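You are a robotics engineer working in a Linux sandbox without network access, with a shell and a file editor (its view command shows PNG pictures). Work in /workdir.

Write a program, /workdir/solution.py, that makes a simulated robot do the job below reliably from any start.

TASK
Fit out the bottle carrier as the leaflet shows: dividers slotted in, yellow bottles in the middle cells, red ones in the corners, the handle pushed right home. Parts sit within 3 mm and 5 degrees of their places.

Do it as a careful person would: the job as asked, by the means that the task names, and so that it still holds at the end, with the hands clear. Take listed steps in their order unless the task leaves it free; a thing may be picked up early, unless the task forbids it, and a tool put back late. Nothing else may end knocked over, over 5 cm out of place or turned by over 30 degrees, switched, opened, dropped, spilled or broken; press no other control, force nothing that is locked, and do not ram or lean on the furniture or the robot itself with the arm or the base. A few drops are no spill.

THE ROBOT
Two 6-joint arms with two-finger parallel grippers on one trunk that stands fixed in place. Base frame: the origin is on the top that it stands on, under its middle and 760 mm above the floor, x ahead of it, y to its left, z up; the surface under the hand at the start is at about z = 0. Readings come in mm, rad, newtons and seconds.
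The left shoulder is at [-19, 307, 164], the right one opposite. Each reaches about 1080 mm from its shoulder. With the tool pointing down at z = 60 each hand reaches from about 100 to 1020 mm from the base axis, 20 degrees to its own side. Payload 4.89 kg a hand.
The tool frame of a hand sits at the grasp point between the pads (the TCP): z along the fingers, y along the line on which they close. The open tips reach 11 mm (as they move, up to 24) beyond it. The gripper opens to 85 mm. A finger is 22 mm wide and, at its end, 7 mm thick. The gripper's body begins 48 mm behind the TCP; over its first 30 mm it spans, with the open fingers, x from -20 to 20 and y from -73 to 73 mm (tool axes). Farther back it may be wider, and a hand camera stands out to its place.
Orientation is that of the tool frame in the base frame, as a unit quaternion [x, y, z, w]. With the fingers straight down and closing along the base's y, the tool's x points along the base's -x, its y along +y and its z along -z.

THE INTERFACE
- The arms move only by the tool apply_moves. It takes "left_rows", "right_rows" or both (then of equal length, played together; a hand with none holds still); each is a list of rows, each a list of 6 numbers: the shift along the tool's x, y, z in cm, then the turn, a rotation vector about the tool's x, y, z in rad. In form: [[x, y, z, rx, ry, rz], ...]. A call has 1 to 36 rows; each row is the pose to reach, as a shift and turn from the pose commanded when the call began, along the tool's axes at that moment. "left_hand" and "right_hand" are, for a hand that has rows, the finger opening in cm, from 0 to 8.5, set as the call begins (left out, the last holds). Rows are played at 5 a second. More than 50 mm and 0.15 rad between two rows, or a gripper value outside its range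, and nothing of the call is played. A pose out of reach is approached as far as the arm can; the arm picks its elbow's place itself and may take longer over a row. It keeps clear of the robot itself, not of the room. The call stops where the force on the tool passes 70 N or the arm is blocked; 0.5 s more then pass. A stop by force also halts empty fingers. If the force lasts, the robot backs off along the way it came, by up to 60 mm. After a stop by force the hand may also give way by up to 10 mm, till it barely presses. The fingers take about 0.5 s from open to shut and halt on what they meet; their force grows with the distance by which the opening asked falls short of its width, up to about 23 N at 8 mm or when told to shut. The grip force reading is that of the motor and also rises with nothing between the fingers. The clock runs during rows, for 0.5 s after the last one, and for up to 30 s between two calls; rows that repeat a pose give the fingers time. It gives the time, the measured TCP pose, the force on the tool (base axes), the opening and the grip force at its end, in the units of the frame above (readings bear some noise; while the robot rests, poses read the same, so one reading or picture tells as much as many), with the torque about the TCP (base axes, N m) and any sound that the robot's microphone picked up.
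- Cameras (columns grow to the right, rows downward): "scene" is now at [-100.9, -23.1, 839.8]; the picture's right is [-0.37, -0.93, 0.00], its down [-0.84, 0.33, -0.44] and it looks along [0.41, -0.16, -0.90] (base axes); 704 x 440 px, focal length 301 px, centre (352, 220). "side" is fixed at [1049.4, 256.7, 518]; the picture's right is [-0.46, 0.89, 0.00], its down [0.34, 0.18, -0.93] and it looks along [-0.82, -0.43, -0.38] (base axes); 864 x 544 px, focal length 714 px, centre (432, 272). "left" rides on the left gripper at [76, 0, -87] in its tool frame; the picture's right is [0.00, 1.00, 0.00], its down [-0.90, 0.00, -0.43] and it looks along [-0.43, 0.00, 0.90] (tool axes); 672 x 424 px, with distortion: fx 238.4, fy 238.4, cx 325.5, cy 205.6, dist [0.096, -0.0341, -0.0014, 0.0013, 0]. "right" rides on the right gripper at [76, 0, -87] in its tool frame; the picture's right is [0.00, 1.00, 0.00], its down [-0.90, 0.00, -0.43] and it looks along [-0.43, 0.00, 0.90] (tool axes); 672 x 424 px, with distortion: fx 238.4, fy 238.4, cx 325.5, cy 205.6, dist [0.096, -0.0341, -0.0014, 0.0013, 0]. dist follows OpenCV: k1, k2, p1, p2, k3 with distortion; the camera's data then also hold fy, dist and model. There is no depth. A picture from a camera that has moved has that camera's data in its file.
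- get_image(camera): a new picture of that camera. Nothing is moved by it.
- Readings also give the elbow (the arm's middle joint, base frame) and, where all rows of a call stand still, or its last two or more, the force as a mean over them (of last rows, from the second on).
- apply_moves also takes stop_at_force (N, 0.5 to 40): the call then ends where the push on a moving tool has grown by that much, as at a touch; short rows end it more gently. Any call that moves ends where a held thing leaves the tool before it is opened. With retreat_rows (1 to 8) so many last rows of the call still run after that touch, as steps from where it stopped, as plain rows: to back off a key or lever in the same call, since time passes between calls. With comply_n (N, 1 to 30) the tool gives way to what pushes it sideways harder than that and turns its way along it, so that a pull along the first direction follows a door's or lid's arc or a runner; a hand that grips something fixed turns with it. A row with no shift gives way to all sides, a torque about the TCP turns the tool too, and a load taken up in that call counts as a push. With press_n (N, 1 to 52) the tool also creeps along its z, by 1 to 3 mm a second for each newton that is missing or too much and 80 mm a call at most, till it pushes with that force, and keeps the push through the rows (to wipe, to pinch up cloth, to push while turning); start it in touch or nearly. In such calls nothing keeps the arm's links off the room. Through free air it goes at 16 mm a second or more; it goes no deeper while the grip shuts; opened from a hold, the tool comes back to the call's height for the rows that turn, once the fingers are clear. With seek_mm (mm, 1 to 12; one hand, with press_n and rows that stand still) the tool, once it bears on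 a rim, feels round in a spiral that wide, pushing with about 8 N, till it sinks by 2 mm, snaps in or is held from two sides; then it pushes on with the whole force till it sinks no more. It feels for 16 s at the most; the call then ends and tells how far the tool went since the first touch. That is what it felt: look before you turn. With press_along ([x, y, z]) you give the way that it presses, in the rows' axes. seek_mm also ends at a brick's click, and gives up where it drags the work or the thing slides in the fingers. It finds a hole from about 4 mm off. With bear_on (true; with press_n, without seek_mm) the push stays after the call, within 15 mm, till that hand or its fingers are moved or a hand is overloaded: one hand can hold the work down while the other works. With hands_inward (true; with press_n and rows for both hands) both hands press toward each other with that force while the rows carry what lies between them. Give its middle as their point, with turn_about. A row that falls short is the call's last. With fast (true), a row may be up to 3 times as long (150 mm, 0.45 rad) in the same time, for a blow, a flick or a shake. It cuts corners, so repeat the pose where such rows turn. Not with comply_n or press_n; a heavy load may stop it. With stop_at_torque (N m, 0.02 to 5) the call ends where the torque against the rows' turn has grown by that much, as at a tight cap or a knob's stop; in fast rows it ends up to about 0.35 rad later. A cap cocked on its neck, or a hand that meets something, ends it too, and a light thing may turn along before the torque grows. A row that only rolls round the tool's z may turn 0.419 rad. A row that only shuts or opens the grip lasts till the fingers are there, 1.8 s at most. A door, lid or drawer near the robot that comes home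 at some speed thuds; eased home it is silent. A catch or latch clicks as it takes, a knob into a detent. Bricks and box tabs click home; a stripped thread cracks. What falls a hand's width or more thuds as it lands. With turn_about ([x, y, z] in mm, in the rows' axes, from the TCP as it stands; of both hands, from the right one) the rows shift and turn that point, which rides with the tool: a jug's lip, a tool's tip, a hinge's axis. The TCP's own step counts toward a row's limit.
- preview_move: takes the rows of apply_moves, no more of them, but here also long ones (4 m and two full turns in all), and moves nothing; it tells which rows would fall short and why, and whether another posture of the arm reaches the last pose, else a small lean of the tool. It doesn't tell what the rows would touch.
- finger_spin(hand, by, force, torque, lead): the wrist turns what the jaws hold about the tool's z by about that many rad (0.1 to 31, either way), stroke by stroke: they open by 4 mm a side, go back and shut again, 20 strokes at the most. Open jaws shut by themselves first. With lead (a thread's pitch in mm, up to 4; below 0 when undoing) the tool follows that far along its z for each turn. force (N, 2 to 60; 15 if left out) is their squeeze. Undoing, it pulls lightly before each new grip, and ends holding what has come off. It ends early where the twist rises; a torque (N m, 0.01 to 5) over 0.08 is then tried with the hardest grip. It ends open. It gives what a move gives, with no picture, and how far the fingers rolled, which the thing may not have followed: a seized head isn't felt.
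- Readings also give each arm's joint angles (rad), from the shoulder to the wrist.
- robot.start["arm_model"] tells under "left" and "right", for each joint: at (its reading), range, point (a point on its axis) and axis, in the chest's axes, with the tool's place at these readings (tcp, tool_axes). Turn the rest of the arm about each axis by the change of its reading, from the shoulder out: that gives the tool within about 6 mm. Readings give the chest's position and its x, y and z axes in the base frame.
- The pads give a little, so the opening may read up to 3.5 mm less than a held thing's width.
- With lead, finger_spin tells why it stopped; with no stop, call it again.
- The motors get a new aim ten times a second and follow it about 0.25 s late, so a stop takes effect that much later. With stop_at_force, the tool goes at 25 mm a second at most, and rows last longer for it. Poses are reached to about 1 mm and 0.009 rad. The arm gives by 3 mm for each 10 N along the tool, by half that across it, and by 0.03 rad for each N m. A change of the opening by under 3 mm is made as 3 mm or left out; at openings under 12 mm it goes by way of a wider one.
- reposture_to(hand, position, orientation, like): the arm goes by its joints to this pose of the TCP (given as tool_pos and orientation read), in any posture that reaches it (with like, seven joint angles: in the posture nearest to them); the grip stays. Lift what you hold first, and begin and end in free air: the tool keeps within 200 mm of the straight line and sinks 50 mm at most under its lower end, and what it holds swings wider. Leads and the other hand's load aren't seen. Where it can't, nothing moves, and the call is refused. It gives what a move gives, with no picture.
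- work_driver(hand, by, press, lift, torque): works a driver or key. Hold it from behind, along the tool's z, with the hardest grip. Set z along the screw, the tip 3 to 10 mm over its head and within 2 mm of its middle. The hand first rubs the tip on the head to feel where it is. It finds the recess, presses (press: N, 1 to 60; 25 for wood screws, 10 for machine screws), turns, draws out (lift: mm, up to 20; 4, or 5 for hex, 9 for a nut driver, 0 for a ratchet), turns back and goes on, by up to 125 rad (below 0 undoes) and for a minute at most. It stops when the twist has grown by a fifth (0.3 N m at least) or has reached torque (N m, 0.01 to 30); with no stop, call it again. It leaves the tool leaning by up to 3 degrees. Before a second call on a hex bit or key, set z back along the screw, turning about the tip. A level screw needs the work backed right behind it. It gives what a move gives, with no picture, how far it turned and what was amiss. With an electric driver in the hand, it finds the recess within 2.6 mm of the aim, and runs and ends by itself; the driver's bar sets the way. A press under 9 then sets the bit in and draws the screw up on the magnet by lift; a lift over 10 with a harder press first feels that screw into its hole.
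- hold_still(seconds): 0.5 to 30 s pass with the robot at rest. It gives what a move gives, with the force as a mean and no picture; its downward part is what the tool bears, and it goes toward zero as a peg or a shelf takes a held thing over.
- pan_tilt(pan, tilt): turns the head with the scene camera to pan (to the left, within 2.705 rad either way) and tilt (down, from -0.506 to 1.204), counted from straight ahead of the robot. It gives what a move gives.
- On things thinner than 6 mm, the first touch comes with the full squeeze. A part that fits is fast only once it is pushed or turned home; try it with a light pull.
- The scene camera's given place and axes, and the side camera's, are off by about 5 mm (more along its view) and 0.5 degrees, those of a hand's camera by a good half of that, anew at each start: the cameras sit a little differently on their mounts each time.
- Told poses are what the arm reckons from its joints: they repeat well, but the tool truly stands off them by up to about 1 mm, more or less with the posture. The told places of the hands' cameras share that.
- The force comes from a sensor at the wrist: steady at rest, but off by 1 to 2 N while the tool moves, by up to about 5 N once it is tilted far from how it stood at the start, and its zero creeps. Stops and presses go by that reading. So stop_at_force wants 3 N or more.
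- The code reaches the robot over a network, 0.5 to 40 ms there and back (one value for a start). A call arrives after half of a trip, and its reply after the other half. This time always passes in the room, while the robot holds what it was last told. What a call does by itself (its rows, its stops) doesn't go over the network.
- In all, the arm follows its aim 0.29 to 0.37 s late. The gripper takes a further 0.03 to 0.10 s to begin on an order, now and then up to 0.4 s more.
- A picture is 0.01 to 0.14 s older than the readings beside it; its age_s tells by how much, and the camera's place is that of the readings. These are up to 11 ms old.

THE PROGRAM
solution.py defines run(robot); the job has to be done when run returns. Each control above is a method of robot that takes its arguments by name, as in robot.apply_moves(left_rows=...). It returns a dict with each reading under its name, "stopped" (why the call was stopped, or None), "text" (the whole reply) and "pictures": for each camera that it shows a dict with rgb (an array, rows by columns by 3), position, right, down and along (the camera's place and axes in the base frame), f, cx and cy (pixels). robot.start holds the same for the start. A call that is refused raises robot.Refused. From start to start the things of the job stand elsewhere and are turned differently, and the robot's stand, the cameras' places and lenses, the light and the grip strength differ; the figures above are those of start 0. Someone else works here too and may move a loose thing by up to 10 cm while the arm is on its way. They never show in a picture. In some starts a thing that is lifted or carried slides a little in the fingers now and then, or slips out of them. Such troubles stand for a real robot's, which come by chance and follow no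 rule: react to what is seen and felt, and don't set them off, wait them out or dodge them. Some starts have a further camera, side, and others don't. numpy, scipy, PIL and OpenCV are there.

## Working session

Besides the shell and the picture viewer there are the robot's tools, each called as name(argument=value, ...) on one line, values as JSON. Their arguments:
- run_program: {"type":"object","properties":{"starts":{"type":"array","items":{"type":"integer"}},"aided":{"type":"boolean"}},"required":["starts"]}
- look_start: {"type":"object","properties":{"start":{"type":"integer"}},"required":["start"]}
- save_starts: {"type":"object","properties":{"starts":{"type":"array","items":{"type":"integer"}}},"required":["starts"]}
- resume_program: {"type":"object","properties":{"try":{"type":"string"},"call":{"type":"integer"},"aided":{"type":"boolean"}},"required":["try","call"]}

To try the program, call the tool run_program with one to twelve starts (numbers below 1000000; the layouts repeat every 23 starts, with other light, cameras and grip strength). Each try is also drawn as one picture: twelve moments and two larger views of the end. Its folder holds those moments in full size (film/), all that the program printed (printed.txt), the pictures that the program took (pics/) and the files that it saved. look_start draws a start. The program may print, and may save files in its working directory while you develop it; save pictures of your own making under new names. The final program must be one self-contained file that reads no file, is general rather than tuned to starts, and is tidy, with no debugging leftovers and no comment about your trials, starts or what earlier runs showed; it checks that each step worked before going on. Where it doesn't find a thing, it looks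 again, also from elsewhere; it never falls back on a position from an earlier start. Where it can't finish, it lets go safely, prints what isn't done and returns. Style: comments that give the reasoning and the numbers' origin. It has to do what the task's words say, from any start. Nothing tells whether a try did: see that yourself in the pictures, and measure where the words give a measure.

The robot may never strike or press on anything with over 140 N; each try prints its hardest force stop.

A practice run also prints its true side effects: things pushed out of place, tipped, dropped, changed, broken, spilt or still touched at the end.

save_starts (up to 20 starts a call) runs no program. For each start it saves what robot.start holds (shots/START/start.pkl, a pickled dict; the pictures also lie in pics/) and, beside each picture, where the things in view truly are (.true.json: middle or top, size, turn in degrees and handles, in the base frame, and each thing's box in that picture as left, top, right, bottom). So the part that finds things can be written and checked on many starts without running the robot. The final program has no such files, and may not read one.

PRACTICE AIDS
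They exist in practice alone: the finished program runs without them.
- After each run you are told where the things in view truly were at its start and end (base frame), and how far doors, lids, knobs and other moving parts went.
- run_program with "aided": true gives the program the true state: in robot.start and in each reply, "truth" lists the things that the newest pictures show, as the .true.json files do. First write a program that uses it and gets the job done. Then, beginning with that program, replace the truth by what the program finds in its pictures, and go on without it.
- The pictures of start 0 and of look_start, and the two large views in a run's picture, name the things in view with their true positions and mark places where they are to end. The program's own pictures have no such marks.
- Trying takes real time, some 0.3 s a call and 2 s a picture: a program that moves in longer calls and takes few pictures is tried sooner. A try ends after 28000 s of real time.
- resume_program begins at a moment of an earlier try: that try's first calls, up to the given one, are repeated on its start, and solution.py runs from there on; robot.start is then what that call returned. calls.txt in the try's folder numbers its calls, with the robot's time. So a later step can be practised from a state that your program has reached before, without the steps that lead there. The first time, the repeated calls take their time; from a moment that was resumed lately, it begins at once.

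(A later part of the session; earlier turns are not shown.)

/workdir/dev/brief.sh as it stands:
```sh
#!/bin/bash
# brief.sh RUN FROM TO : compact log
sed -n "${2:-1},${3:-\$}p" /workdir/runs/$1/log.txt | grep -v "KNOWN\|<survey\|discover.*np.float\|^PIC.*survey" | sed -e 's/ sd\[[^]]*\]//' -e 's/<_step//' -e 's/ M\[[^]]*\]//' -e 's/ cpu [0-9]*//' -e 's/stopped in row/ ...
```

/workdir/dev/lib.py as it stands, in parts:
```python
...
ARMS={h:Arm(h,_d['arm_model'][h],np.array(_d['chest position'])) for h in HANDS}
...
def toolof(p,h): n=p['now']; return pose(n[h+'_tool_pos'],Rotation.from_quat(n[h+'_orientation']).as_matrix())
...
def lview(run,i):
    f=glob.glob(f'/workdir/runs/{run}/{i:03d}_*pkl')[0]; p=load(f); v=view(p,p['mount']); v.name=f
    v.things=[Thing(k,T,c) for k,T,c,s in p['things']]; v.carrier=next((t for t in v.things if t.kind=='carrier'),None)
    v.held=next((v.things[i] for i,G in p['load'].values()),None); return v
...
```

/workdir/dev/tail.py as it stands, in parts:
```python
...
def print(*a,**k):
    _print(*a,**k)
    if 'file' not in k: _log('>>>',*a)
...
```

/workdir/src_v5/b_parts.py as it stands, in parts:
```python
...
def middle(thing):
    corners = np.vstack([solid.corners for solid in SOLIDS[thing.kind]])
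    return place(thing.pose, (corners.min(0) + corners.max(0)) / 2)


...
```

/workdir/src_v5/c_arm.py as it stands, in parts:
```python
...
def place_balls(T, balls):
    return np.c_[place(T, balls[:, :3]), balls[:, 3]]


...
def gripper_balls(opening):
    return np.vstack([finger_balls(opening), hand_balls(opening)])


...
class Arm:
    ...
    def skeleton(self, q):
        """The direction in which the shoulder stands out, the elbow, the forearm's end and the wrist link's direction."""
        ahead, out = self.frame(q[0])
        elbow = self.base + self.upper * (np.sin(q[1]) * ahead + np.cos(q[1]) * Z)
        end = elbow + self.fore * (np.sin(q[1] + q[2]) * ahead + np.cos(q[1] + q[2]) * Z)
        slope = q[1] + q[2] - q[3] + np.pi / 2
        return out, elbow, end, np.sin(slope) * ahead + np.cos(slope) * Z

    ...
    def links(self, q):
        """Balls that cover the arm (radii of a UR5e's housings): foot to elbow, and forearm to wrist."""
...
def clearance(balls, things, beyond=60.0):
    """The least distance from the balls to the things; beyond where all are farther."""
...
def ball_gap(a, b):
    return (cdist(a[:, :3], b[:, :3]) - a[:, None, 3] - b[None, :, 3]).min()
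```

resume_program(try="038_start104", call=63, aided=true)

```text
start 104: the program ran to its end; ended at 939 s after 296 calls; force stops 0; side effects: none; picture: runs/039_start104/film.png
truly, at the start (base frame, mm): long divider middle [390.0, 248.0, 52.0], turned -92.0 degrees; short divider middle [267.0, 262.0, 60.0], turned -2.0 degrees; short divider middle [264.0, 172.0, 60.0], turned -2.0 degrees; carrier handle middle [163.0, 254.0, 31.0], turned 178.0 degrees; small red bottle middle [317.0, -287.0, 97.0], turned -107.0 degrees; small yellow bottle middle [317.0, -375.0, 97.0], turned -90.0 degrees; small red bottle middle [317.0, -199.0, 97.0], turned -73.0 degrees; small red bottle middle [223.0, -375.0, 97.0], turned -107.0 degrees; small yellow bottle middle [223.0, -199.0, 97.0], turned -90.0 degrees; small red bottle middle [223.0, -287.0, 97.0], turned -73.0 degrees; bottle carrier leaflet middle [546.0, -378.0, 133.0], turned -92.0 degrees; glass middle [606.0, 222.0, 45.0], turned 173.0 degrees; water carafe middle [610.0, 328.0, 105.0], turned 180.0 degrees; bottle board middle [270.0, -287.0, 7.0], turned -90.0 degrees; divider board middle [285.0, 252.0, 19.0], turned -92.0 degrees; bottle carrier middle [225.0, -17.0, 110.0], turned -90.0 degrees
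truly, at the end (base frame, mm): long divider middle [225.0, -16.0, 46.0], turned -90.0 degrees; short divider middle [225.0, -49.0, 54.0], turned 0.0 degrees; short divider middle [302.0, 29.0, 62.0], turned -180.0 degrees; carrier handle middle [163.0, 254.0, 31.0], turned 178.0 degrees; small red bottle middle [317.0, -287.0, 97.0], turned -107.0 degrees; small yellow bottle middle [317.0, -375.0, 97.0], turned -90.0 degrees; small red bottle middle [317.0, -199.0, 97.0], turned -73.0 degrees; small red bottle middle [223.0, -375.0, 97.0], turned -107.0 degrees; small yellow bottle middle [223.0, -199.0, 97.0], turned -90.0 degrees; small red bottle middle [223.0, -287.0, 97.0], turned -73.0 degrees; divider board middle [284.0, 251.0, 19.0], turned -92.0 degrees; water carafe middle [610.0, 328.0, 105.0], turned 180.0 degrees; glass middle [606.0, 222.0, 45.0], turned 173.0 degrees; orange middle [520.0, 513.0, 38.0], turned -177.0 degrees; fruit bowl middle [555.0, 503.0, 36.0], turned -180.0 degrees; bottle carrier middle [225.0, -16.0, 110.0], turned -90.0 degrees
The short divider: it slipped from the fingers. Looking again.
The short divider: it is not where it was. Looking again.
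The short divider: it is not where it was. Looking again.
The short divider: it has been moved. Looking again.
The short divider: it slipped from the fingers. Looking again.
The short divider: it is not where it was. Looking again.
The short divider: it is not where it was. Looking again.
The short divider: it is not where it was. Looking again.
The short divider: it is not where it was. Looking again.
The short divider: there is no room to stand it up. Looking again.
The short divider: it is not where it was. Looking again.
The short divider: it is not where it was. Looking again.
The short divider: it is not where it was. Looking again.
Traceback (most recent call last):
  File "solution.py", line 1980, in run
    try: _run(_Logged(robot))
         ~~~~^^^^^^^^^^^^^^^^
  File "solution.py", line 1994, in _run
    trial(job)
    ~~~~~^^^^^
  File "solution.py", line 2000, in trial
    while left: left.pop(job.step(left))
                         ~~~~~~~~^^^^^^
  File "solution.py", line 1972, in _step
    a=steps[0]; _log('=== STEP',a[:2],_r(a[2][:3,3])); return _step0(self,steps)
                                                              ~~~~~~^^^^^^^^^^^^
  File "solution.py", line 1892, in step
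    raise Stuck(f"the {name(kind, colour)} could not be put in")
<run_path>.Stuck: the short divider could not be put in
```

```bash
cd /workdir/dev; W=210 ./brief.sh 039_start104 | grep -v "discover" | sed -n 1,230p
```

```text
   f carrier s0.84 n453 [-1.3,-0.3,-0.5,0.2]  fit
  r t187.6 n15 f p[400.0,-285.6,729.9] F[-4.5,0.6,5.8] w85.1 travel<park<travel 
   f carrier s0.84 n453 [-1.3,-0.3,-0.5,0.2] ERR[-0.8,0.0,-0.5] tilt 0/0.0 dyaw 0.3 fit
=== STEP ('short',None) [33.0,0.0,8.0]
CHOSE short [378.0,-50.0,46.0] 9.3 ('right',[-35.0,0.0,84.0],'lean',30.0)
  l t203.8 n15 f p[400.6,285.4,729.8] F[-1.3,-2.9,-1.5] w14.8 travel<park<travel 
  r t207.7 n16 f p[411.7,-57.2,268.5] F[1.5,-1.8,-2.0] w35.0 travel<reach<take 
PIC 006_review right review<reach<take
   f carrier s0.76 n428 [-1.8,0.2,-0.2,-0.3] ERR[-0.3,0.5,-0.3] tilt 0/0.0 dyaw -0.1 fit
   f carrier s0.77 n428 [-2.0,0.1,-0.3,-0.2] ERR[-0.4,0.8,-0.4] tilt 0/0.0 dyaw -0.1 fit
   f bottle s0.76 n166 [-0.2,-0.1,-0.2] ERR[-0.6,0.1,-1.0] tilt 0/0.0 fit
   f bottle s0.77 n166 [-0.2,-0.2,-0.3] ERR[-0.6,-0.0,-1.1] tilt 0/0.0 fit
   f short s0.91 n48 [-0.4,0.1,-0.0,0.1] ERR[-0.1,-0.3,-0.2] tilt 0/0.0 dyaw 0.6 fit
   f short s0.90 n48 [-0.5,0.1,0.0,0.1] ERR[0.1,-0.3,-0.2] tilt 0/0.0 dyaw 0.6 fit
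  r t214.6 n9 f8.0 p[412.1,-56.7,138.5] F[0.9,-1.5,-1.9] w35.0 reach<take 
PIC 007_review right review<reach<take
   f carrier s0.81 n233 [-0.1,0.3,0.1,-0.0] ERR[-0.0,0.6,-0.2] tilt 0/0.0 dyaw -0.1 fit
   f carrier s0.81 n233 [-0.1,0.4,0.2,0.0] ERR[0.0,0.7,-0.1] tilt 0/0.0 dyaw -0.1 fit
   f bottle s0.79 n108 [-0.1,-0.2,0.2] ERR[-0.7,-0.1,-0.8] tilt 0/0.0 fit
   f bottle s0.79 n108 [-0.2,-0.4,0.1] ERR[-0.7,-0.3,-1.0] tilt 0/0.0 fit
   f short s0.92 n54 [-0.3,-0.2,-0.1,-0.3] ERR[0.2,-0.2,-0.3] tilt 0/0.0 dyaw 0.3 fit
   f short s0.92 n54 [-0.3,-0.2,-0.1,-0.3] ERR[0.3,-0.1,-0.3] tilt 0/0.0 dyaw 0.3 fit
  r t218.6 n8 f8.0 p[412.1,-57.0,83.6] F[1.6,-1.3,-1.9] w35.0 reach<take 
  r t220.2 n4 f p[412.1,-57.1,83.6] F[1.2,-1.5,-2.6] w6.1 grip<shut<take 
  r t222.7 n9 f p[412.0,-56.9,147.7] F[1.7,-1.6,-2.7] w6.1 take<trial 
  r t225.6 n7 f20.0 p[411.1,-56.9,177.0] F[1.3,-1.7,-2.4] w0.0 travel<carry<arrive row 7: the held thing left the tool; the commanded pose is now the measured one
>>> The short divider: it slipped from the fingers. Looking again.
  r t227.3 n4 f p[411.1,-56.9,177.0] F[1.1,-1.4,-2.4] w14.8 grip<let_go 
  r t229.3 n7 f p[411.4,-56.9,268.1] F[1.3,-2.2,-2.3] w14.8 rise<let_go 
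  r t235.3 n16 f p[399.9,-285.2,730.2] F[-4.1,0.3,5.9] w14.8 travel<park<look_down 
   f carrier s0.84 n453 [1.8,-0.2,-0.4,0.3]  fit
  r t245.8 n15 f p[400.2,-285.5,730.0] F[-4.1,0.1,6.0] w14.8 travel<park<travel 
   f carrier s0.84 n453 [1.8,-0.2,-0.4,0.3] ERR[-0.2,-1.1,-0.6] tilt 0/0.0 dyaw 0.2 fit
CHOSE short [267.0,262.0,61.0] 9.2 ('left',[35.0,0.0,84.0],'lean',30.0)
  l t263.2 n6 f p[301.9,260.7,267.9] F[1.0,1.9,0.7] w35.0 travel<reach<take 
PIC 013_review left review<reach<take
   f handle s0.82 n162 [0.3,0.4,-0.2,0.1] ERR[-1.4,-0.6,0.9] tilt 90/90.0 fit
   f handle s0.83 n162 [0.2,0.5,-0.4,0.1] ERR[-1.3,-0.5,1.0] tilt 90/90.0 fit
   f handle s0.83 n162 [1.8,0.0,-0.5,-0.0,-0.5] ERR[-1.8,-0.3,-0.5] tilt 90/89.5 fit
   f short s0.43 n46 [-1.0,0.0,0.0,0.1] ERR[-0.8,-0.2,0.7] tilt 0/0.0 dyaw 0.6 fit
   f short s0.89 n46 [-2.0,0.1,-0.0,0.1] ERR[-1.8,-0.1,0.7] tilt 0/0.0 dyaw 0.6 fit
  l t269.5 n9 f8.0 p[300.6,260.7,153.6] F[1.2,1.9,0.9] w35.0 reach<take 
PIC 014_review left review<reach<take
   f handle s0.79 n162 [0.3,0.3,0.0,-0.0] ERR[-1.1,-0.7,0.6] tilt 90/90.0 fit
   f handle s0.80 n162 [0.2,0.4,-0.0,-0.0] ERR[-1.1,-0.6,0.7] tilt 90/90.0 fit
   f handle s0.80 n162 [0.4,0.3,-0.1,-0.1,-0.2] ERR[-1.2,-0.6,0.5] tilt 90/89.8 fit
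   f short s0.64 n48 [0.6,-0.2,-0.3,-0.1] ERR[-1.2,-0.3,0.4] tilt 0/0.0 dyaw 0.5 fit
   f short s0.66 n46 [0.7,-0.2,-0.2,-0.1] ERR[-1.1,-0.4,0.4] tilt 0/0.0 dyaw 0.5 fit
  l t273.6 n8 f8.0 p[301.0,260.9,98.5] F[0.6,2.3,1.0] w35.0 reach<take 
  l t275.2 n4 f p[301.0,261.0,98.5] F[0.2,2.1,1.0] w6.1 grip<shut<take 
  l t277.5 n8 f p[301.2,260.5,147.6] F[1.0,2.5,-0.2] w6.1 take<trial 
  l t295.5 n24 f20.0 p[410.8,-57.6,177.1] F[1.3,1.9,0.0] w6.1 travel<carry<arrive 
PIC 015_sight left sight<arrive
   f short s0.71 n44 [-0.3,-0.0,0.3,0.0,0.0,-0.0] ERR[-1.6,0.7,0.6] tilt 0/0.2 dyaw 0.1 measure_load
   f short s0.73 n44 [-0.3,-0.0,0.4,0.0,0.1,-0.0] ERR[-1.6,0.7,0.5] tilt 0/0.2 dyaw 0.1 measure_load
   f carrier s0.65 n253 [1.1,-1.7,0.7,0.4] ERR[-1.8,-0.4,0.5] tilt 0/0.0 dyaw 0.3 fit
   f carrier s0.65 n254 [1.2,-1.9,0.5,0.4] ERR[-1.9,-0.5,0.4] tilt 0/0.0 dyaw 0.3 fit
  l t303.3 n10 f6 p[257.2,-57.5,178.1] F[1.5,2.1,0.2] w6.1 leg<advance 
PIC 016_sight left sight<leg<advance
   f short s0.81 n46 [-0.4,-0.1,-0.2,0.0,0.0,-0.0] ERR[-0.8,-0.4,-0.4] tilt 0/0.2 dyaw 0.1 measure_load
   f short s0.81 n46 [-0.4,-0.1,-0.2,0.0,0.0,-0.0] ERR[-0.8,-0.4,-0.4] tilt 0/0.2 dyaw 0.1 measure_load
   f carrier s0.70 n360 [-0.9,0.7,-0.3,-0.0] ERR[-1.0,0.4,0.3] tilt 0/0.0 dyaw 0.3 fit
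   f carrier s0.70 n360 [-0.9,0.8,-0.2,-0.0] ERR[-1.0,0.5,0.3] tilt 0/0.0 dyaw 0.3 fit
  l t306.3 n10 f6 p[258.3,-48.9,177.6] F[0.5,1.7,0.4] w6.1 leg<advance 
PIC 017_sight left sight<leg<advance
   f short s0.77 n46 [-0.4,-0.1,1.0,0.0,0.4,-0.0] ERR[-1.7,-0.3,-0.9] tilt 0/0.3 dyaw 0.2 measure_load
   f short s0.77 n46 [-0.5,-0.1,1.1,0.0,0.5,-0.0] ERR[-1.7,-0.3,-1.0] tilt 0/0.4 dyaw 0.2 measure_load
   f carrier s0.69 n375 [0.0,0.0,0.2,0.0] ERR[-1.0,0.4,0.5] tilt 0/0.0 dyaw 0.3 fit
   f carrier s0.69 n375 [0.0,0.0,0.2,0.0] ERR[-1.0,0.4,0.5] tilt 0/0.0 dyaw 0.3 fit
  l t308.9 n7 f6 p[258.9,-49.4,156.3] F[0.6,1.4,0.7] w6.1 leg<advance 
PIC 018_sight left sight<leg<advance
   f short s0.66 n44 [0.5,-0.1,-0.5,0.0,-0.3,-0.0] ERR[-1.1,0.0,0.3] tilt 0/0.2 dyaw 0.2 measure_load
   f short s0.78 n44 [0.5,-0.1,-0.6,0.0,-0.4,-0.0] ERR[-1.0,0.0,0.4] tilt 0/0.2 dyaw 0.2 measure_load
   f carrier s0.71 n333 [-0.1,-0.2,0.2,0.0] ERR[-1.2,0.5,0.7] tilt 0/0.0 dyaw 0.3 fit
   f carrier s0.71 n333 [-0.1,-0.2,0.2,0.0] ERR[-1.2,0.6,0.7] tilt 0/0.0 dyaw 0.3 fit
  l t313.2 n8 f12 p[258.6,-48.9,93.8] F[0.3,1.8,0.7] w6.1 leg<advance 
  l t314.8 n6 f8.0 p[259.0,-49.1,92.7] F[0.9,1.7,1.7] w6.1 leg<advance row 5: TOUCH
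  l t316.5 n4 f p[258.9,-49.1,92.6] F[0.9,2.0,1.1] w16.0 grip<release 
  l t319.4 n11 f p[257.9,-48.7,267.6] F[0.5,1.6,-0.8] w16.0 rise<trial 
  l t322.5 n12 f p[223.4,-49.3,268.0] F[0.2,0.0,-0.3] w0.0 travel<press<press_down 
  l t329.4 n7 f12 p[223.9,-50.3,123.8] F[0.0,0.1,0.8] w0.0 press<press_down<settle row 7: TOUCH
  l t331.8 n9 f p[223.7,-50.0,268.4] F[0.0,0.0,-0.9] w0.0 rise<press<press_down 
PRESSED -0.199999999999946
SETTLED True
=== STEP ('short',None) [-33.0,0.0,8.0]
CHOSE short [366.0,-96.0,2.0] 2.0 ('right',[-3.0,-22.0,65.0],'lean',37.0)
  l t336.7 n18 f p[400.1,286.7,729.5] F[-1.6,-2.8,-1.1] w0.0 travel<park<travel 
  r t340.8 n17 f p[365.9,-116.2,267.9] F[1.3,-1.8,-2.7] w60.0 travel<reach<take 
PIC 019_review right review<reach<take
   f carrier s0.75 n456 [-0.7,0.9,-0.8,-0.3] ERR[-0.2,0.2,-0.2] tilt 0/0.0 dyaw 0.0 fit
   f carrier s0.75 n456 [-0.8,1.0,-0.8,-0.3] ERR[-0.2,0.3,-0.1] tilt 0/0.0 dyaw 0.1 fit
   f bottle s0.81 n168 [-0.0,-0.5,-0.3] ERR[-0.6,-0.1,-1.1] tilt 0/0.0 fit
   f bottle s0.82 n168 [-0.2,-0.6,-0.4] ERR[-0.7,-0.3,-1.2] tilt 0/0.0 fit
   f bottle s0.63 n154 [-0.0,-0.6,0.1] ERR[-0.4,-0.2,-0.8] tilt 0/0.0 fit
   f bottle s0.64 n154 [-0.1,-1.0,-0.3] ERR[-0.4,-0.7,-1.2] tilt 0/0.0 fit
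   f bottle s0.73 n126 [0.3,-0.4,-0.1] ERR[0.0,-0.1,-1.1] tilt 0/0.0 fit
   f bottle s0.73 n126 [0.4,-0.5,-0.2] ERR[0.1,-0.2,-1.1] tilt 0/0.0 fit
   f short s0.80 n132 [-0.0,0.0,0.5,0.4] ERR[-0.2,0.0,-0.7] tilt 90/90.0 dyaw 0.2 fit
   f short s0.80 n132 [-0.0,0.0,0.7,0.4] ERR[-0.3,-0.1,-0.7] tilt 90/90.0 dyaw 0.2 fit
   f short s0.80 n158 [-0.1,-0.5,0.7,1.6,0.3,-0.9] ERR[-0.2,-0.2,-0.1] tilt 90/88.4 dyaw 0.2 fit
  r t350.3 n11 f8.0 p[365.4,-116.8,78.6] F[1.2,-2.0,-2.5] w60.0 reach<take<turn_over 
PIC 020_review right review<reach<take
   f carrier s0.82 n205 [-0.2,0.4,-0.1,-0.0] ERR[0.2,0.4,-0.3] tilt 0/0.0 dyaw -0.0 fit
   f carrier s0.83 n204 [-0.2,0.4,-0.1,-0.0] ERR[0.2,0.4,-0.2] tilt 0/0.0 dyaw 0.0 fit
   f bottle s0.77 n66 [-0.1,0.3,0.2] ERR[-0.6,0.2,-0.9] tilt 0/0.0 fit
   f bottle s0.79 n66 [-0.0,0.4,0.3] ERR[-0.6,0.3,-0.8] tilt 0/0.0 fit
   f bottle s0.68 n17 [-0.0,-0.1,0.1] ERR[-0.4,-0.3,-0.7] tilt 0/0.0 fit
   f bottle s0.68 n17 [0.0,-0.7,0.0] ERR[-0.3,-0.9,-0.8] tilt 0/0.0 fit
   f bottle s0.70 n102 [-0.4,0.2,0.1] ERR[-0.4,0.1,-1.0] tilt 0/0.0 fit
   f bottle s0.71 n102 [-0.5,0.2,0.1] ERR[-0.5,0.1,-1.0] tilt 0/0.0 fit
   f short s0.81 n101 [-0.3,-0.2,-0.5,-0.1] ERR[0.1,0.4,-0.5] tilt 90/90.0 dyaw 0.3 fit
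   f short s0.81 n101 [-0.3,-0.2,-0.5,-0.1] ERR[0.2,0.5,-0.5] tilt 90/90.0 dyaw 0.3 fit
   f short s0.81 n103 [-0.3,-0.3,-0.6,0.6,-0.1,-0.1] ERR[0.2,0.5,-0.4] tilt 90/89.4 dyaw 0.3 fit
  r t354.3 n8 f8.0 p[365.6,-115.9,28.7] F[1.2,-2.2,-2.4] w60.0 reach<take<turn_over 
  r t355.8 n6 f5 p[365.6,-116.0,24.1] F[0.7,-2.0,-1.3] w60.0 reach<take<turn_over row 5: TOUCH
  r t357.5 n4 f p[366.0,-116.4,25.3] F[2.8,-2.3,1.8] w54.0 grip<shut<take 
  r t360.0 n9 f p[366.0,-116.4,89.6] F[1.7,-1.5,-3.1] w54.0 take<turn_over<stand_up 
  r t364.2 n9 f20.0 p[400.1,-116.4,132.2] F[1.0,-2.6,-2.5] w54.0 travel<carry<set_down 
  r t374.1 n36 f20.0 p[324.2,-42.3,132.6] F[1.9,-2.4,-3.0] w54.0 travel<carry<set_down 
PIC 021_set_down right set_down<turn_over<stand_up
   f short s0.64 n89 [0.7,-0.4,-0.3,0.1,1.0,-0.0] ERR[0.5,0.1,0.2] tilt 90/89.9 dyaw -0.5 measure_load
   f short s0.66 n89 [0.7,-0.4,-0.5,0.1,1.0,-0.0] ERR[0.6,0.2,0.3] tilt 90/89.9 dyaw -0.5 measure_load
  r t377.2 n7 f8.0 p[323.8,-42.2,94.1] F[1.7,-2.0,-3.0] w54.0 set_down<turn_over<stand_up 
PIC 022_set_down right set_down<turn_over<stand_up
   f short s0.70 n92 [0.0,-0.1,0.1,0.1,0.0,-0.0] ERR[0.2,0.1,-0.0] tilt 90/89.8 dyaw -0.4 measure_load
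   f short s0.68 n91 [0.1,-0.1,-0.0,0.0,-0.2,-0.0] ERR[0.3,0.1,0.0] tilt 90/89.9 dyaw -0.6 measure_load
  r t379.9 n7 f8.0 p[324.1,-42.1,69.0] F[1.9,-2.6,-1.2] w54.0 set_down<turn_over<stand_up row 7: TOUCH
  r t381.6 n4 f p[324.0,-42.2,69.0] F[1.9,-2.5,-2.2] w60.0 grip<release<set_down 
  r t384.1 n9 f p[369.1,-41.9,104.6] F[1.3,-2.5,-2.6] w60.0 set_down<turn_over<stand_up 
  r t386.7 n10 f p[369.9,-41.9,267.9] F[1.7,-2.1,-3.2] w60.0 rise<set_down<turn_over 
CHOSE short [302.0,-61.0,62.0] 1.3 ('right',[-54.0,0.0,84.0],'lean',23.0)
  r t392.8 n20 f p[287.0,-23.1,268.7] F[-0.5,0.9,2.0] w35.3 travel<reach<take 
PIC 023_review right review<reach<take
   f carrier s0.77 n317 [-0.2,-0.8,-0.0,-0.0] ERR[-0.7,0.6,-0.3] tilt 0/0.0 dyaw -0.0 fit
   f carrier s0.77 n317 [-0.3,-0.9,-0.0,-0.0] ERR[-0.7,0.7,-0.3] tilt 0/0.0 dyaw -0.0 fit
   f bottle s0.65 n134 [-0.2,-0.1,0.0] ERR[-0.8,0.1,-0.9] tilt 0/0.0 fit
   f bottle s0.66 n134 [-0.2,-0.1,-0.1] ERR[-0.9,0.1,-1.0] tilt 0/0.0 fit
   f bottle s0.75 n158 [-0.2,-0.1,-0.1] ERR[-0.6,-0.0,-1.1] tilt 0/0.0 fit
   f bottle s0.74 n158 [-0.2,-0.1,-0.2] ERR[-0.7,-0.1,-1.1] tilt 0/0.0 fit
   f short s0.45 n87 [0.0,-0.4,0.1,-0.2] ERR[0.3,0.1,0.3] tilt 90/90.0 dyaw 0.3 fit
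   f short s0.50 n87 [0.0,-0.5,1.0,-0.3] ERR[0.4,1.0,0.4] tilt 90/90.0 dyaw 0.3 fit
>>> The short divider: it is not where it was. Looking again.
  r t401.7 n19 f p[400.6,-286.3,729.6] F[-4.9,0.4,6.1] w35.3 travel<park<look_down 
   f carrier s0.85 n452 [0.4,0.7,-0.3,0.1]  fit
  r t412.2 n15 f p[400.8,-285.5,730.0] F[-4.6,0.4,6.0] w35.3 travel<park<travel 
   f carrier s0.85 n452 [0.4,0.7,-0.3,0.1] ERR[0.1,0.2,-0.6] tilt 0/0.0 dyaw 0.1 fit
CHOSE short [302.0,-61.0,62.0] -0.3 ('right',[-54.0,0.0,84.0],'lean',23.0)
  l t427.0 n15 f p[400.1,285.9,729.5] F[-1.5,-2.7,-2.0] w0.0 travel<park<travel 
  r t431.3 n18 f p[287.2,-22.9,267.5] F[-0.7,0.5,2.2] w35.3 travel<reach<take 
PIC 029_review right review<reach<take
   f carrier s0.84 n256 [0.1,0.7,-0.4,-0.1] ERR[-0.0,0.5,-0.6] tilt 0/0.0 dyaw -0.1 fit
   f carrier s0.83 n258 [0.3,0.7,-0.4,-0.1] ERR[0.0,0.3,-0.7] tilt 0/0.0 dyaw -0.1 fit
   f bottle s0.79 n19 [-0.2,0.0,-0.0] ERR[-0.7,0.3,-1.0] tilt 0/0.0 fit
   f bottle s0.80 n19 [-0.4,0.2,0.0] ERR[-0.9,0.5,-1.0] tilt 0/0.0 fit
   f bottle s0.75 n158 [0.3,0.0,-0.0] ERR[0.0,0.1,-1.0] tilt 0/0.0 fit
   f bottle s0.76 n158 [0.5,-0.0,-0.1] ERR[0.2,0.1,-1.0] tilt 0/0.0 fit
   f short s0.45 n181 [0.1,-0.4,0.1,-0.1] ERR[0.4,0.1,0.2] tilt 90/90.0 dyaw 0.3 fit
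   f short s0.50 n181 [0.1,-0.6,1.4,-0.1] ERR[0.5,1.4,0.3] tilt 90/90.0 dyaw 0.3 fit
>>> The short divider: it is not where it was. Looking again.
  r t441.0 n18 f p[400.0,-285.8,729.5] F[-4.8,1.1,6.2] w35.3 travel<park<look_down 
   f carrier s0.85 n451 [-0.2,-0.4,-0.2,0.1]  fit
  r t451.4 n15 f p[400.0,-286.4,730.2] F[-4.5,0.5,6.1] w35.3 travel<park<travel 
   f carrier s0.85 n451 [-0.2,-0.4,-0.2,0.1] ERR[-0.4,0.7,-0.9] tilt 0/0.0 dyaw -0.1 fit
CHOSE short [302.0,-61.0,62.0] 0.2 ('right',[-54.0,0.0,84.0],'lean',34.0)
  l t466.1 n15 f p[399.4,285.1,730.0] F[-1.1,-1.4,-1.6] w0.0 travel<park<travel 
  r t470.6 n19 f p[286.1,-23.0,268.3] F[-0.6,0.9,3.1] w35.3 travel<reach<take 
PIC 035_review right review<reach<take
   f carrier s0.74 n317 [-0.1,-0.6,0.2,0.0] ERR[-0.6,0.6,-0.4] tilt 0/0.0 dyaw -0.1 fit
   f carrier s0.75 n317 [-0.2,-0.6,0.2,0.0] ERR[-0.6,0.7,-0.4] tilt 0/0.0 dyaw -0.1 fit
   f bottle s0.69 n134 [-0.2,0.0,-0.2] ERR[-0.7,0.2,-1.1] tilt 0/0.0 fit
   f bottle s0.69 n134 [-0.2,-0.0,-0.2] ERR[-0.7,0.2,-1.1] tilt 0/0.0 fit
   f bottle s0.78 n166 [-0.0,0.0,-0.3] ERR[-0.5,0.1,-1.2] tilt 0/0.0 fit
   f bottle s0.78 n166 [-0.1,0.0,-0.2] ERR[-0.5,0.1,-1.2] tilt 0/0.0 fit
   f short s0.58 n89 [0.0,-0.5,0.1,-0.1] ERR[0.4,0.1,0.4] tilt 90/90.0 dyaw 0.3 fit
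   f short s0.55 n92 [-0.0,5.4,-1.0,-0.3] ERR[-5.4,-1.1,-0.4] tilt 90/90.0 dyaw 0.3 fit
  r t478.5 n9 f8.0 p[287.2,-22.1,171.1] F[-0.9,0.8,3.2] w35.3 reach<take<turn_over 
PIC 036_review right review<reach<take
   f carrier s0.79 n245 [0.3,0.0,0.4,0.0] ERR[-0.6,0.3,-0.0] tilt 0/0.0 dyaw -0.1 fit
   f carrier s0.78 n246 [0.5,0.0,0.3,-0.0] ERR[-0.6,0.1,-0.1] tilt 0/0.0 dyaw -0.1 fit
   f bottle s0.45 n37 [-0.2,-0.2,0.3] ERR[-0.9,0.0,-0.8] tilt 0/0.0 fit
   f bottle s0.60 n36 [-1.8,0.4,-0.0] ERR[-2.5,0.6,-1.1] tilt 0/0.0 fit
   f bottle s0.73 n111 [0.1,-0.4,0.3] ERR[-0.4,-0.3,-0.9] tilt 0/0.0 fit
   f bottle s0.72 n111 [0.2,-0.6,0.2] ERR[-0.4,-0.5,-1.0] tilt 0/0.0 fit
   f short s0.77 n108 [0.0,-0.1,0.0,0.1] ERR[0.5,0.1,0.4] tilt 90/90.0 dyaw 0.3 fit
   f short s0.79 n107 [0.0,-0.1,2.0,0.1] ERR[0.5,2.1,0.4] tilt 90/90.0 dyaw 0.3 fit
  r t482.5 n8 f8.0 p[294.3,-22.8,116.1] F[-0.7,0.8,3.4] w35.3 reach<take<turn_over 
  r t484.1 n4 f p[294.4,-22.8,116.1] F[-0.5,0.7,3.3] w6.1 grip<shut<take 
  r t486.6 n9 f p[295.1,-22.6,179.7] F[-0.3,1.1,2.5] w6.1 take<turn_over<stand_up 
  r t499.9 n29 f20.0 p[399.8,-68.5,300.9] F[-1.9,-3.1,-2.4] w6.1 travel<carry<set_down 
  r t506.8 n9 f20.0 p[399.5,-68.5,148.4] F[-1.4,-2.8,-2.2] w6.1 travel<carry<set_down 
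PIC 037_set_down right set_down<turn_over<stand_up
   f short s0.66 n113 [-0.2,0.0,-0.4,-0.1,0.2,0.0] ERR[0.3,-0.4,0.5] tilt 0/0.3 dyaw -0.1 measure_load
   f short s0.66 n108 [-2.2,-0.0,-3.6,-0.1,0.5,-0.0] ERR[0.7,-2.0,3.7] tilt 0/0.6 dyaw -0.1 measure_load
  r t510.0 n7 f8.0 p[399.2,-68.5,109.0] F[-2.0,-3.2,-2.0] w6.1 set_down<turn_over<stand_up 
PIC 038_set_down right set_down<turn_over<stand_up
   f short s0.80 n107 [-0.2,-0.2,-0.0,-0.1,-0.1,-0.1] ERR[-0.4,-1.0,0.7] tilt 0/0.4 dyaw 0.1 measure_load
   f short s0.82 n108 [-0.7,-0.1,0.4,-0.1,-0.1,-0.1] ERR[-0.5,-0.4,0.9] tilt 0/0.4 dyaw 0.1 measure_load
  r t513.4 n7 f8.0 p[405.8,-72.2,100.2] F[-1.6,-3.3,-2.0] w6.1 set_down<turn_over<stand_up the right forearm leant on something,up to 74 N hardest press of base,trunk or arm so far: 73 N stops so far: 1 row 6: 
  r t515.0 n4 f p[405.8,-72.2,100.2] F[-1.8,-3.3,-1.9] w30.0 grip<release<set_down hardest press of base,trunk or arm so far: 73 N stops so far: 1
  r t517.5 n9 f p[416.2,-123.5,127.6] F[-1.8,-2.9,-1.9] w30.0 set_down<turn_over<stand_up hardest press of base,trunk or arm so far: 73 N stops so far: 1
  r t520.0 n9 f p[416.1,-123.1,268.0] F[-1.6,-3.0,-1.9] w30.0 rise<set_down<turn_over hardest press of base,trunk or arm so far: 73 N stops so far: 1
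CHOSE short [390.0,-16.0,46.0] 8.7 ('right',[35.0,0.0,84.0],'lean',30.0)
  r t524.6 n17 f p[384.1,18.6,268.1] F[-0.9,0.8,2.3] w35.0 travel<reach<take hardest press of base,trunk or arm so far: 73 N stops so far: 1
PIC 039_review right review<reach<take
   f carrier s0.81 n301 [-0.6,-0.0,0.2,0.1] ERR[-0.6,0.8,0.2] tilt 0/0.0 dyaw 0.0 fit
   f carrier s0.81 n301 [-0.7,0.1,0.4,0.1] ERR[-0.5,1.0,0.3] tilt 0/0.0 dyaw 0.0 fit
   f bottle s0.75 n161 [-0.6,0.1,0.0] ERR[-1.0,-0.2,-0.8] tilt 0/0.0 fit
   f bottle s0.75 n161 [-0.7,0.1,-0.0] ERR[-1.2,-0.2,-0.9] tilt 0/0.0 fit
   f short s0.04 n48 [0.0,0.0,-0.0,0.1] ERR[-58.0,3.2,43.0] tilt 90/0.0 dyaw 1.1 fit
   f short s0.04 n48 [0.1,0.3,-0.0,0.2] ERR[-58.3,3.2,43.0] tilt 90/0.0 dyaw 1.2 fit
>>> The short divider: it has been moved. Looking again.
  r t533.3 n20 f p[400.3,-285.4,730.1] F[-4.4,0.4,5.9] w35.0 travel<park<look_down hardest press of base,trunk or arm so far: 73 N stops so far: 1
   f carrier s0.87 n451 [0.4,0.3,-0.4,-0.2]  fit
  r t543.7 n15 f p[400.8,-286.0,730.1] F[-4.5,0.7,5.8] w35.0 travel<park<travel hardest press of base,trunk or arm so far: 73 N stops so far: 1
   f carrier s0.87 n451 [0.4,0.3,-0.4,-0.2] ERR[-0.3,0.4,-0.3] tilt 0/0.0 dyaw -0.2 fit
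CHOSE short [447.0,-18.0,2.0] 0.6 ('left',[3.0,-22.0,65.0],'lean',37.0)
  l t562.1 n14 f p[467.2,-18.9,267.5] F[0.3,1.1,0.5] w60.4 travel<reach<take hardest press of base,trunk or arm so far: 73 N stops so far: 1
PIC 045_review left review<reach<take
   f short s0.71 n132 [-0.2,-0.0,-0.0,-0.1] ERR[-0.7,0.9,-0.9] tilt 90/90.0 dyaw 0.5 fit
   f short s0.71 n132 [-0.3,-0.1,-0.0,-0.1] ERR[-0.7,0.9,-0.9] tilt 90/90.0 dyaw 0.6 fit
   f short s0.70 n132 [-0.3,-0.3,-0.0,0.0,-0.1,0.1] ERR[-0.8,1.0,-0.6] tilt 90/90.0 dyaw 0.6 fit
  l t571.4 n11 f8.0 p[466.8,-18.6,78.7] F[-0.1,0.5,0.1] w60.4 reach<take<turn_over hardest press of base,trunk or arm so far: 73 N stops so far: 1
PIC 046_review left review<reach<take
   f short s0.69 n101 [0.4,-0.6,-0.1,-0.1] ERR[-0.8,0.5,-0.3] tilt 90/90.0 dyaw 0.6 fit
   f short s0.69 n101 [0.5,-0.6,-0.2,-0.1] ERR[-0.8,0.4,-0.3] tilt 90/90.0 dyaw 0.6 fit
   f short s0.68 n101 [0.4,-1.0,-0.2,0.5,-0.1,0.0] ERR[-0.9,0.5,0.1] tilt 90/89.5 dyaw 0.6 fit
  l t575.1 n8 f8.0 p[467.0,-18.6,29.0] F[0.1,0.0,1.0] w60.4 reach<take<turn_over hardest press of base,trunk or arm so far: 73 N stops so far: 1
  l t576.6 n6 f5 p[467.3,-19.0,24.2] F[0.1,0.1,1.4] w60.8 reach<take<turn_over hardest press of base,trunk or arm so far: 73 N stops so far: 1 row 5: TOUCH
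  l t578.3 n4 f p[467.2,-19.0,25.6] F[-0.3,-0.2,3.7] w54.0 grip<shut<take hardest press of base,trunk or arm so far: 73 N stops so far: 1
  l t580.8 n9 f p[466.9,-18.8,90.6] F[0.3,-0.7,-0.6] w54.0 take<turn_over<stand_up hardest press of base,trunk or arm so far: 73 N stops so far: 1
```

View /workdir/runs/039_start104/film.png

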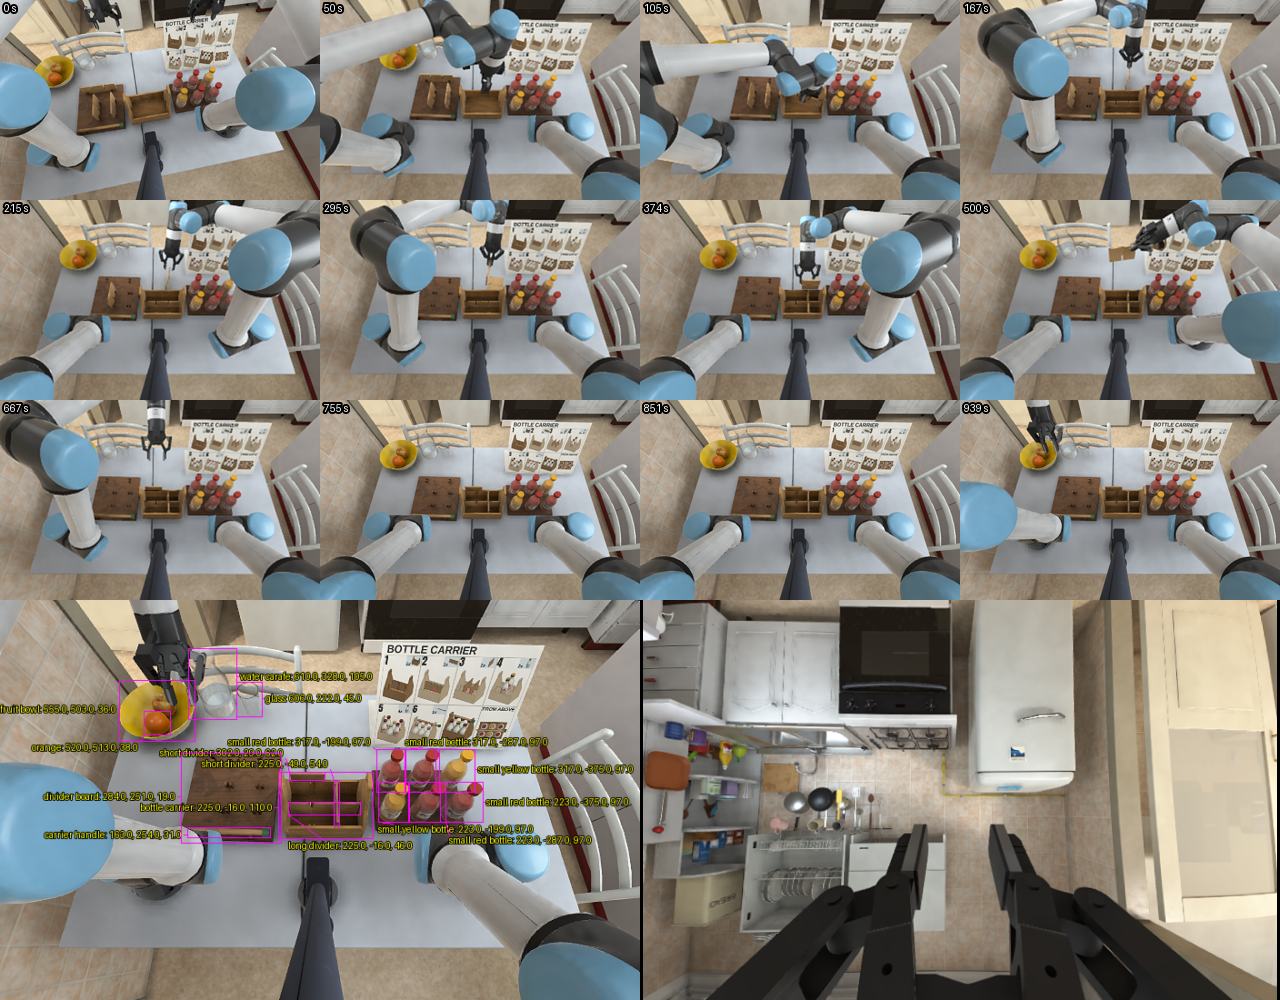

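```bash
cd /workdir/dev; grep -n "leant" ../runs/039_start104/log.txt | cut -c1-500; cat > t_x.py <<'E'
from lib import *
v=lview('039_start104',38); p=v.p; n=p['now']; q=np.delete(n['right_joint angles'],2); print(q, n['right_elbow']); A=ARMS['right']
print(A.skeleton(q)); T=toolof(p,'right'); print(T)
inner,outer=A.links(q); print(outer.round(0))
for t in v.things: print(t.kind,middle(t).round(),clearance(outer,[t],200).round(1),clearance(inner,[t],200).round(1))
print(ball_gap(inner,place_balls(T,gripper_balls(6))))
E
python t_x.py; ls ../runs/039_start104/film/; W=170 ./brief.sh 039_start104 | grep -v "discover\|f carrier\|f bottle" | sed -n 175,300p | sed 's/hardest press.*far: 1//'
```

```text
328:  r t513.4 n7 f8.0 p[405.8, -72.2, 100.2] F[-1.6, -3.3, -2.0] M[0.49, -0.07, -0.21] w6.1 set_down<turn_over<stand_up the right forearm leant on something, up to 74 N hardest press of base, trunk or arm so far: 73 N stops so far: 1 stopped in row 6 (right hand): the arm was blocked (forearm on something outside); the
[ 0.04  0.15  2.4   2.34  0.58 -1.81] [124.0, -410.0, 584.1]
(array([-0.04,  1.  , -0.  ]), array([ 124.29, -417.07,  584.11]), array([ 343.35, -407.42,  259.15]), array([ 0.98,  0.04, -0.2 ]))
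[[  0.09  -0.99  -0.15 399.2 ]
 [ -0.53  -0.17   0.83 -68.5 ]
 [ -0.84   0.    -0.54 109.  ]
 [  0.     0.     0.     1.  ]]
[[ 124. -410.  584.   42.]
 [ 142. -409.  557.   42.]
 [ 160. -409.  530.   42.]
 [ 179. -408.  503.   42.]
 [ 197. -407.  476.   42.]
 [ 215. -406.  449.   42.]
 [ 234. -405.  422.   42.]
 [ 252. -404.  395.   42.]
 [ 270. -404.  367.   42.]
 [ 288. -403.  340.   42.]
 [ 307. -402.  313.   42.]
 [ 325. -401.  286.   42.]
 [ 343. -400.  259.   42.]
 [ 344. -422.  259.   43.]
 [ 343. -393.  259.   43.]
 [ 341. -363.  259.   43.]
 [ 340. -333.  259.   43.]
 [ 339. -303.  259.   43.]
 [ 337. -274.  259.   43.]
 [ 323. -274.  262.   43.]
 [ 351. -273.  256.   43.]
 [ 379. -272.  251.   43.]
 [ 407. -271.  245.   43.]
 [ 435. -269.  239.   43.]]
fixtures [200.   0. 650.] 78.9 140.6
carrier [224. -16. 110.] 133.5 126.7
00_0s.png
01_50s.png
02_105s.png
03_167s.png
04_215s.png
05_295s.png
06_374s.png
07_500s.png
08_667s.png
09_755s.png
10_851s.png
11_939s.png
   f short s0.73 n103 [0.1,-0.5,-0.0,-0.0] ERR[-0.2,-0.1,-0.3] tilt 90/90.0 dyaw -0.1 fit
   f short s0.73 n103 [0.1,-0.5,-0.0,-0.0] ERR[-0.2,-0.1,-0.3] tilt 90/90.0 dyaw -0.1 fit
   f short s0.73 n103 [0.1,-0.9,-0.1,0.3,-0.0,0.3] ERR[-0.2,-0.1,0.1] tilt 90/89.7 dyaw -0.1 fit
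  l t636.3 n8 f8.0 p[449.4,-19.6,28.5] F[0.2,-0.2,0.1] w60.4 reach<take<turn_over 
  l t638.0 n6 f5 p[449.8,-20.2,24.3] F[0.6,0.4,0.7] w60.4 reach<take<turn_over  row 6: TOUCH
  l t639.6 n4 f p[449.6,-20.3,25.6] F[-0.2,-0.6,2.6] w54.0 grip<shut<take 
  l t642.1 n9 f p[449.5,-20.1,90.0] F[-0.1,0.4,-0.5] w54.0 take<turn_over<stand_up 
  l t654.2 n34 f20.0 p[324.6,11.2,132.2] F[1.8,3.2,1.1] w54.0 travel<carry<set_down 
PIC 054_set_down left set_down<turn_over<stand_up
   f short s0.67 n89 [0.0,0.0,0.8,-0.0,0.4,-0.0] ERR[-1.6,0.0,1.1] tilt 90/89.8 dyaw 1.0 measure_load
   f short s0.66 n88 [-0.1,0.0,0.9,-0.0,0.6,-0.0] ERR[-1.7,0.0,1.0] tilt 90/89.8 dyaw 1.1 measure_load
  l t657.3 n7 f8.0 p[325.2,11.4,93.7] F[1.3,3.0,1.5] w54.0 set_down<turn_over<stand_up 
PIC 055_set_down left set_down<turn_over<stand_up
   f short s0.70 n88 [-0.0,0.2,-0.0,-0.0,0.3,-0.1] ERR[-1.0,0.1,0.5] tilt 90/89.8 dyaw 0.3 measure_load
   f short s0.73 n88 [-0.1,0.2,-0.0,-0.0,0.4,-0.1] ERR[-1.0,0.0,0.6] tilt 90/89.8 dyaw 0.3 measure_load
  l t660.0 n7 f8.0 p[325.6,10.5,69.6] F[1.0,2.4,2.6] w54.0 set_down<turn_over<stand_up  row 7: TOUCH
  l t661.6 n4 f p[325.6,10.5,69.6] F[1.0,3.0,1.3] w60.0 grip<release<set_down 
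  l t664.1 n9 f p[371.3,11.1,105.9] F[1.1,2.6,0.4] w60.0 set_down<turn_over<stand_up 
  l t666.8 n10 f p[371.5,11.0,268.5] F[1.1,2.8,0.9] w60.0 rise<set_down<turn_over 
CHOSE short [302.0,30.0,62.0] 9.6 ('left',[54.0,0.0,84.0],'lean',23.0)
  l t672.1 n20 f p[287.1,-7.5,267.5] F[-0.3,-0.1,-0.4] w35.3 travel<reach<take 
PIC 056_review left review<reach<take
   f short s0.17 n87 [0.0,-0.1,0.0,-0.0] ERR[0.3,0.9,0.3] tilt 90/90.0 dyaw 0.0 fit
   f short s0.48 n87 [0.0,8.3,0.0,0.2] ERR[-8.0,0.9,-0.8] tilt 90/90.0 dyaw 0.0 fit
>>> The short divider: it is not where it was. Looking again.
  l t681.9 n19 f p[400.2,287.2,728.7] F[-1.3,-2.5,-0.5] w35.3 travel<park<look_down 
  r t692.3 n15 f p[399.6,-285.6,730.2] F[-4.7,0.7,5.6] w35.0 travel<park<travel 
CHOSE short [302.0,30.0,62.0] 8.3 ('left',[54.0,0.0,84.0],'lean',23.0)
  l t707.7 n18 f p[287.5,-7.6,267.5] F[-0.7,0.1,0.5] w35.3 travel<reach<take 
PIC 062_review left review<reach<take
   f short s0.38 n181 [0.1,0.5,-0.1,0.4] ERR[-0.3,1.0,0.3] tilt 90/89.9 dyaw 0.0 fit
   f short s0.47 n180 [0.1,1.2,-3.5,0.2] ERR[-1.0,4.4,0.2] tilt 90/90.0 dyaw 0.0 fit
>>> The short divider: it is not where it was. Looking again.
  l t718.2 n19 f p[399.3,286.9,729.9] F[-1.9,-2.0,-0.9] w35.3 travel<park<look_down 
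  r t728.7 n15 f p[400.3,-285.2,730.1] F[-4.5,0.8,6.0] w35.0 travel<park<travel 
CHOSE short [302.0,30.0,62.0] 5.9 ('left',[54.0,0.0,84.0],'lean',34.0)
  l t743.5 n16 f p[287.3,-8.0,268.2] F[-0.3,0.2,0.3] w35.3 travel<reach<take 
PIC 068_review left review<reach<take
   f short s0.16 n89 [0.1,0.9,0.0,-0.8] ERR[-0.8,0.9,0.2] tilt 90/90.1 dyaw 0.0 fit
   f short s0.44 n90 [0.0,8.0,0.9,0.3] ERR[-7.7,0.0,-0.8] tilt 90/90.0 dyaw 0.0 fit
>>> The short divider: it is not where it was. Looking again.
  l t753.7 n19 f p[399.6,286.4,729.7] F[-1.7,-1.9,-0.8] w35.3 travel<park<look_down 
  r t764.1 n15 f p[400.2,-285.3,729.8] F[-4.2,0.6,5.7] w35.0 travel<park<travel 
CHOSE short [302.0,30.0,62.0] 3.4 ('left',[54.0,0.0,84.0],'lean',34.0)
  l t779.3 n19 f p[286.8,-8.6,268.6] F[-0.9,0.0,0.1] w35.3 travel<reach<take 
PIC 074_review left review<reach<take
   f short s0.33 n175 [0.0,0.4,-0.0,0.3] ERR[-0.2,0.9,0.3] tilt 90/90.0 dyaw 0.0 fit
   f short s0.43 n180 [0.1,1.0,-4.2,0.1] ERR[-0.8,5.1,0.3] tilt 90/90.0 dyaw 0.0 fit
>>> The short divider: it is not where it was. Looking again.
  l t789.1 n19 f p[399.5,286.9,729.5] F[-1.3,-2.6,-0.7] w35.3 travel<park<look_down 
  r t799.5 n15 f p[401.1,-286.8,729.9] F[-5.1,0.7,5.9] w35.0 travel<park<travel 
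CHOSE short [302.0,30.0,62.0] -inf None
>>> The short divider: there is no room to stand it up. Looking again.
  l t815.1 n15 f p[400.7,286.8,729.6] F[-1.7,-2.9,-0.7] w35.3 travel<park<look_down 
  r t825.5 n15 f p[400.2,-285.8,730.2] F[-4.5,1.1,5.9] w35.0 travel<park<travel 
CHOSE short [302.0,30.0,62.0] 10.2 ('left',[54.0,0.0,84.0],'lean',23.0)
  l t840.1 n16 f p[287.2,-8.6,268.0] F[-0.2,-0.1,0.4] w35.3 travel<reach<take 
PIC 085_review left review<reach<take
   f short s0.18 n87 [0.0,-0.1,0.0,0.0] ERR[0.2,0.9,0.3] tilt 90/90.0 dyaw 0.0 fit
   f short s0.34 n87 [0.0,2.3,1.7,0.3] ERR[-2.1,-0.8,0.0] tilt 90/90.0 dyaw 0.0 fit
>>> The short divider: it is not where it was. Looking again.
  l t850.4 n19 f p[400.2,286.1,729.9] F[-1.4,-2.5,-1.0] w35.3 travel<park<look_down 
  r t860.9 n15 f p[400.0,-286.4,730.1] F[-4.3,1.0,5.8] w35.0 travel<park<travel 
CHOSE short [302.0,30.0,62.0] 8.3 ('left',[54.0,0.0,84.0],'lean',23.0)
  l t876.4 n18 f p[286.8,-8.0,268.4] F[-1.2,0.4,-0.1] w35.3 travel<reach<take 
PIC 091_review left review<reach<take
   f short s0.34 n181 [0.0,0.4,-0.0,0.4] ERR[-0.2,0.9,0.3] tilt 90/89.9 dyaw 0.0 fit
   f short s0.44 n181 [0.1,1.2,-4.0,0.4] ERR[-1.1,4.9,0.2] tilt 90/89.9 dyaw 0.0 fit
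>>> The short divider: it is not where it was. Looking again.
  l t887.5 n19 f p[399.9,285.2,730.6] F[-1.5,-1.6,-1.6] w35.3 travel<park<look_down 
  r t898.0 n15 f p[400.7,-285.7,730.1] F[-4.1,0.8,5.7] w35.0 travel<park<travel 
CHOSE short [302.0,30.0,62.0] 5.8 ('left',[54.0,0.0,84.0],'lean',34.0)
  l t912.9 n15 f p[286.7,-7.9,268.4] F[-0.6,0.2,-0.1] w35.3 travel<reach<take 
PIC 097_review left review<reach<take
   f short s0.19 n88 [0.0,0.3,0.0,-0.5] ERR[-0.1,0.9,0.3] tilt 90/90.1 dyaw 0.0 fit
   f short s0.46 n89 [0.0,8.2,0.3,0.5] ERR[-8.0,0.6,-0.8] tilt 90/89.9 dyaw 0.0 fit
>>> The short divider: it is not where it was. Looking again.
  l t922.9 n19 f p[400.6,284.6,730.6] F[-1.5,-2.1,-0.9] w35.3 travel<park<look_down 
  r t933.4 n15 f p[400.1,-285.6,730.0] F[-4.3,1.1,5.6] w35.0 travel<park<travel 
>>> Traceback (most recent call last):
  File "solution.py",line 1980,in run
    try: _run(_Logged(robot))
         ~~~~^^^^^^^^^^^^^^^^
  File "solution.py",line 1994,in _run
    trial(job)
    ~~~~~^^^^^
  File "solution.py",line 2000,in trial
    while left: left.pop(job.step(left))
                         ~~~~~~~~^^^^^^
  File "solution.py",line 1972,in _step
    a=steps[0]; _log('=== STEP',a[:2],_r(a[2][:3,3])); return _step0(self,steps)
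                                                              ~~~~~~^^^^^^^^^^^^
  File "solution.py",line 1892,in step
    raise Stuck(f"the {name(kind,colour)} could not be put in")
<run_path>.Stuck: the short divider could not be put in
Traceback (most recent call last):
  File "/workdir/dev/t_x.py", line 5, in <module>
    for t in v.things: print(t.kind,middle(t).round(),clearance(outer,[t],200).round(1),clearance(inner,[t],200).round(1))
                                                      ^^^^^^^^^^^^^^^^^^^^^^^^^^^^^^
AttributeError: 'int' object has no attribute 'round'
```

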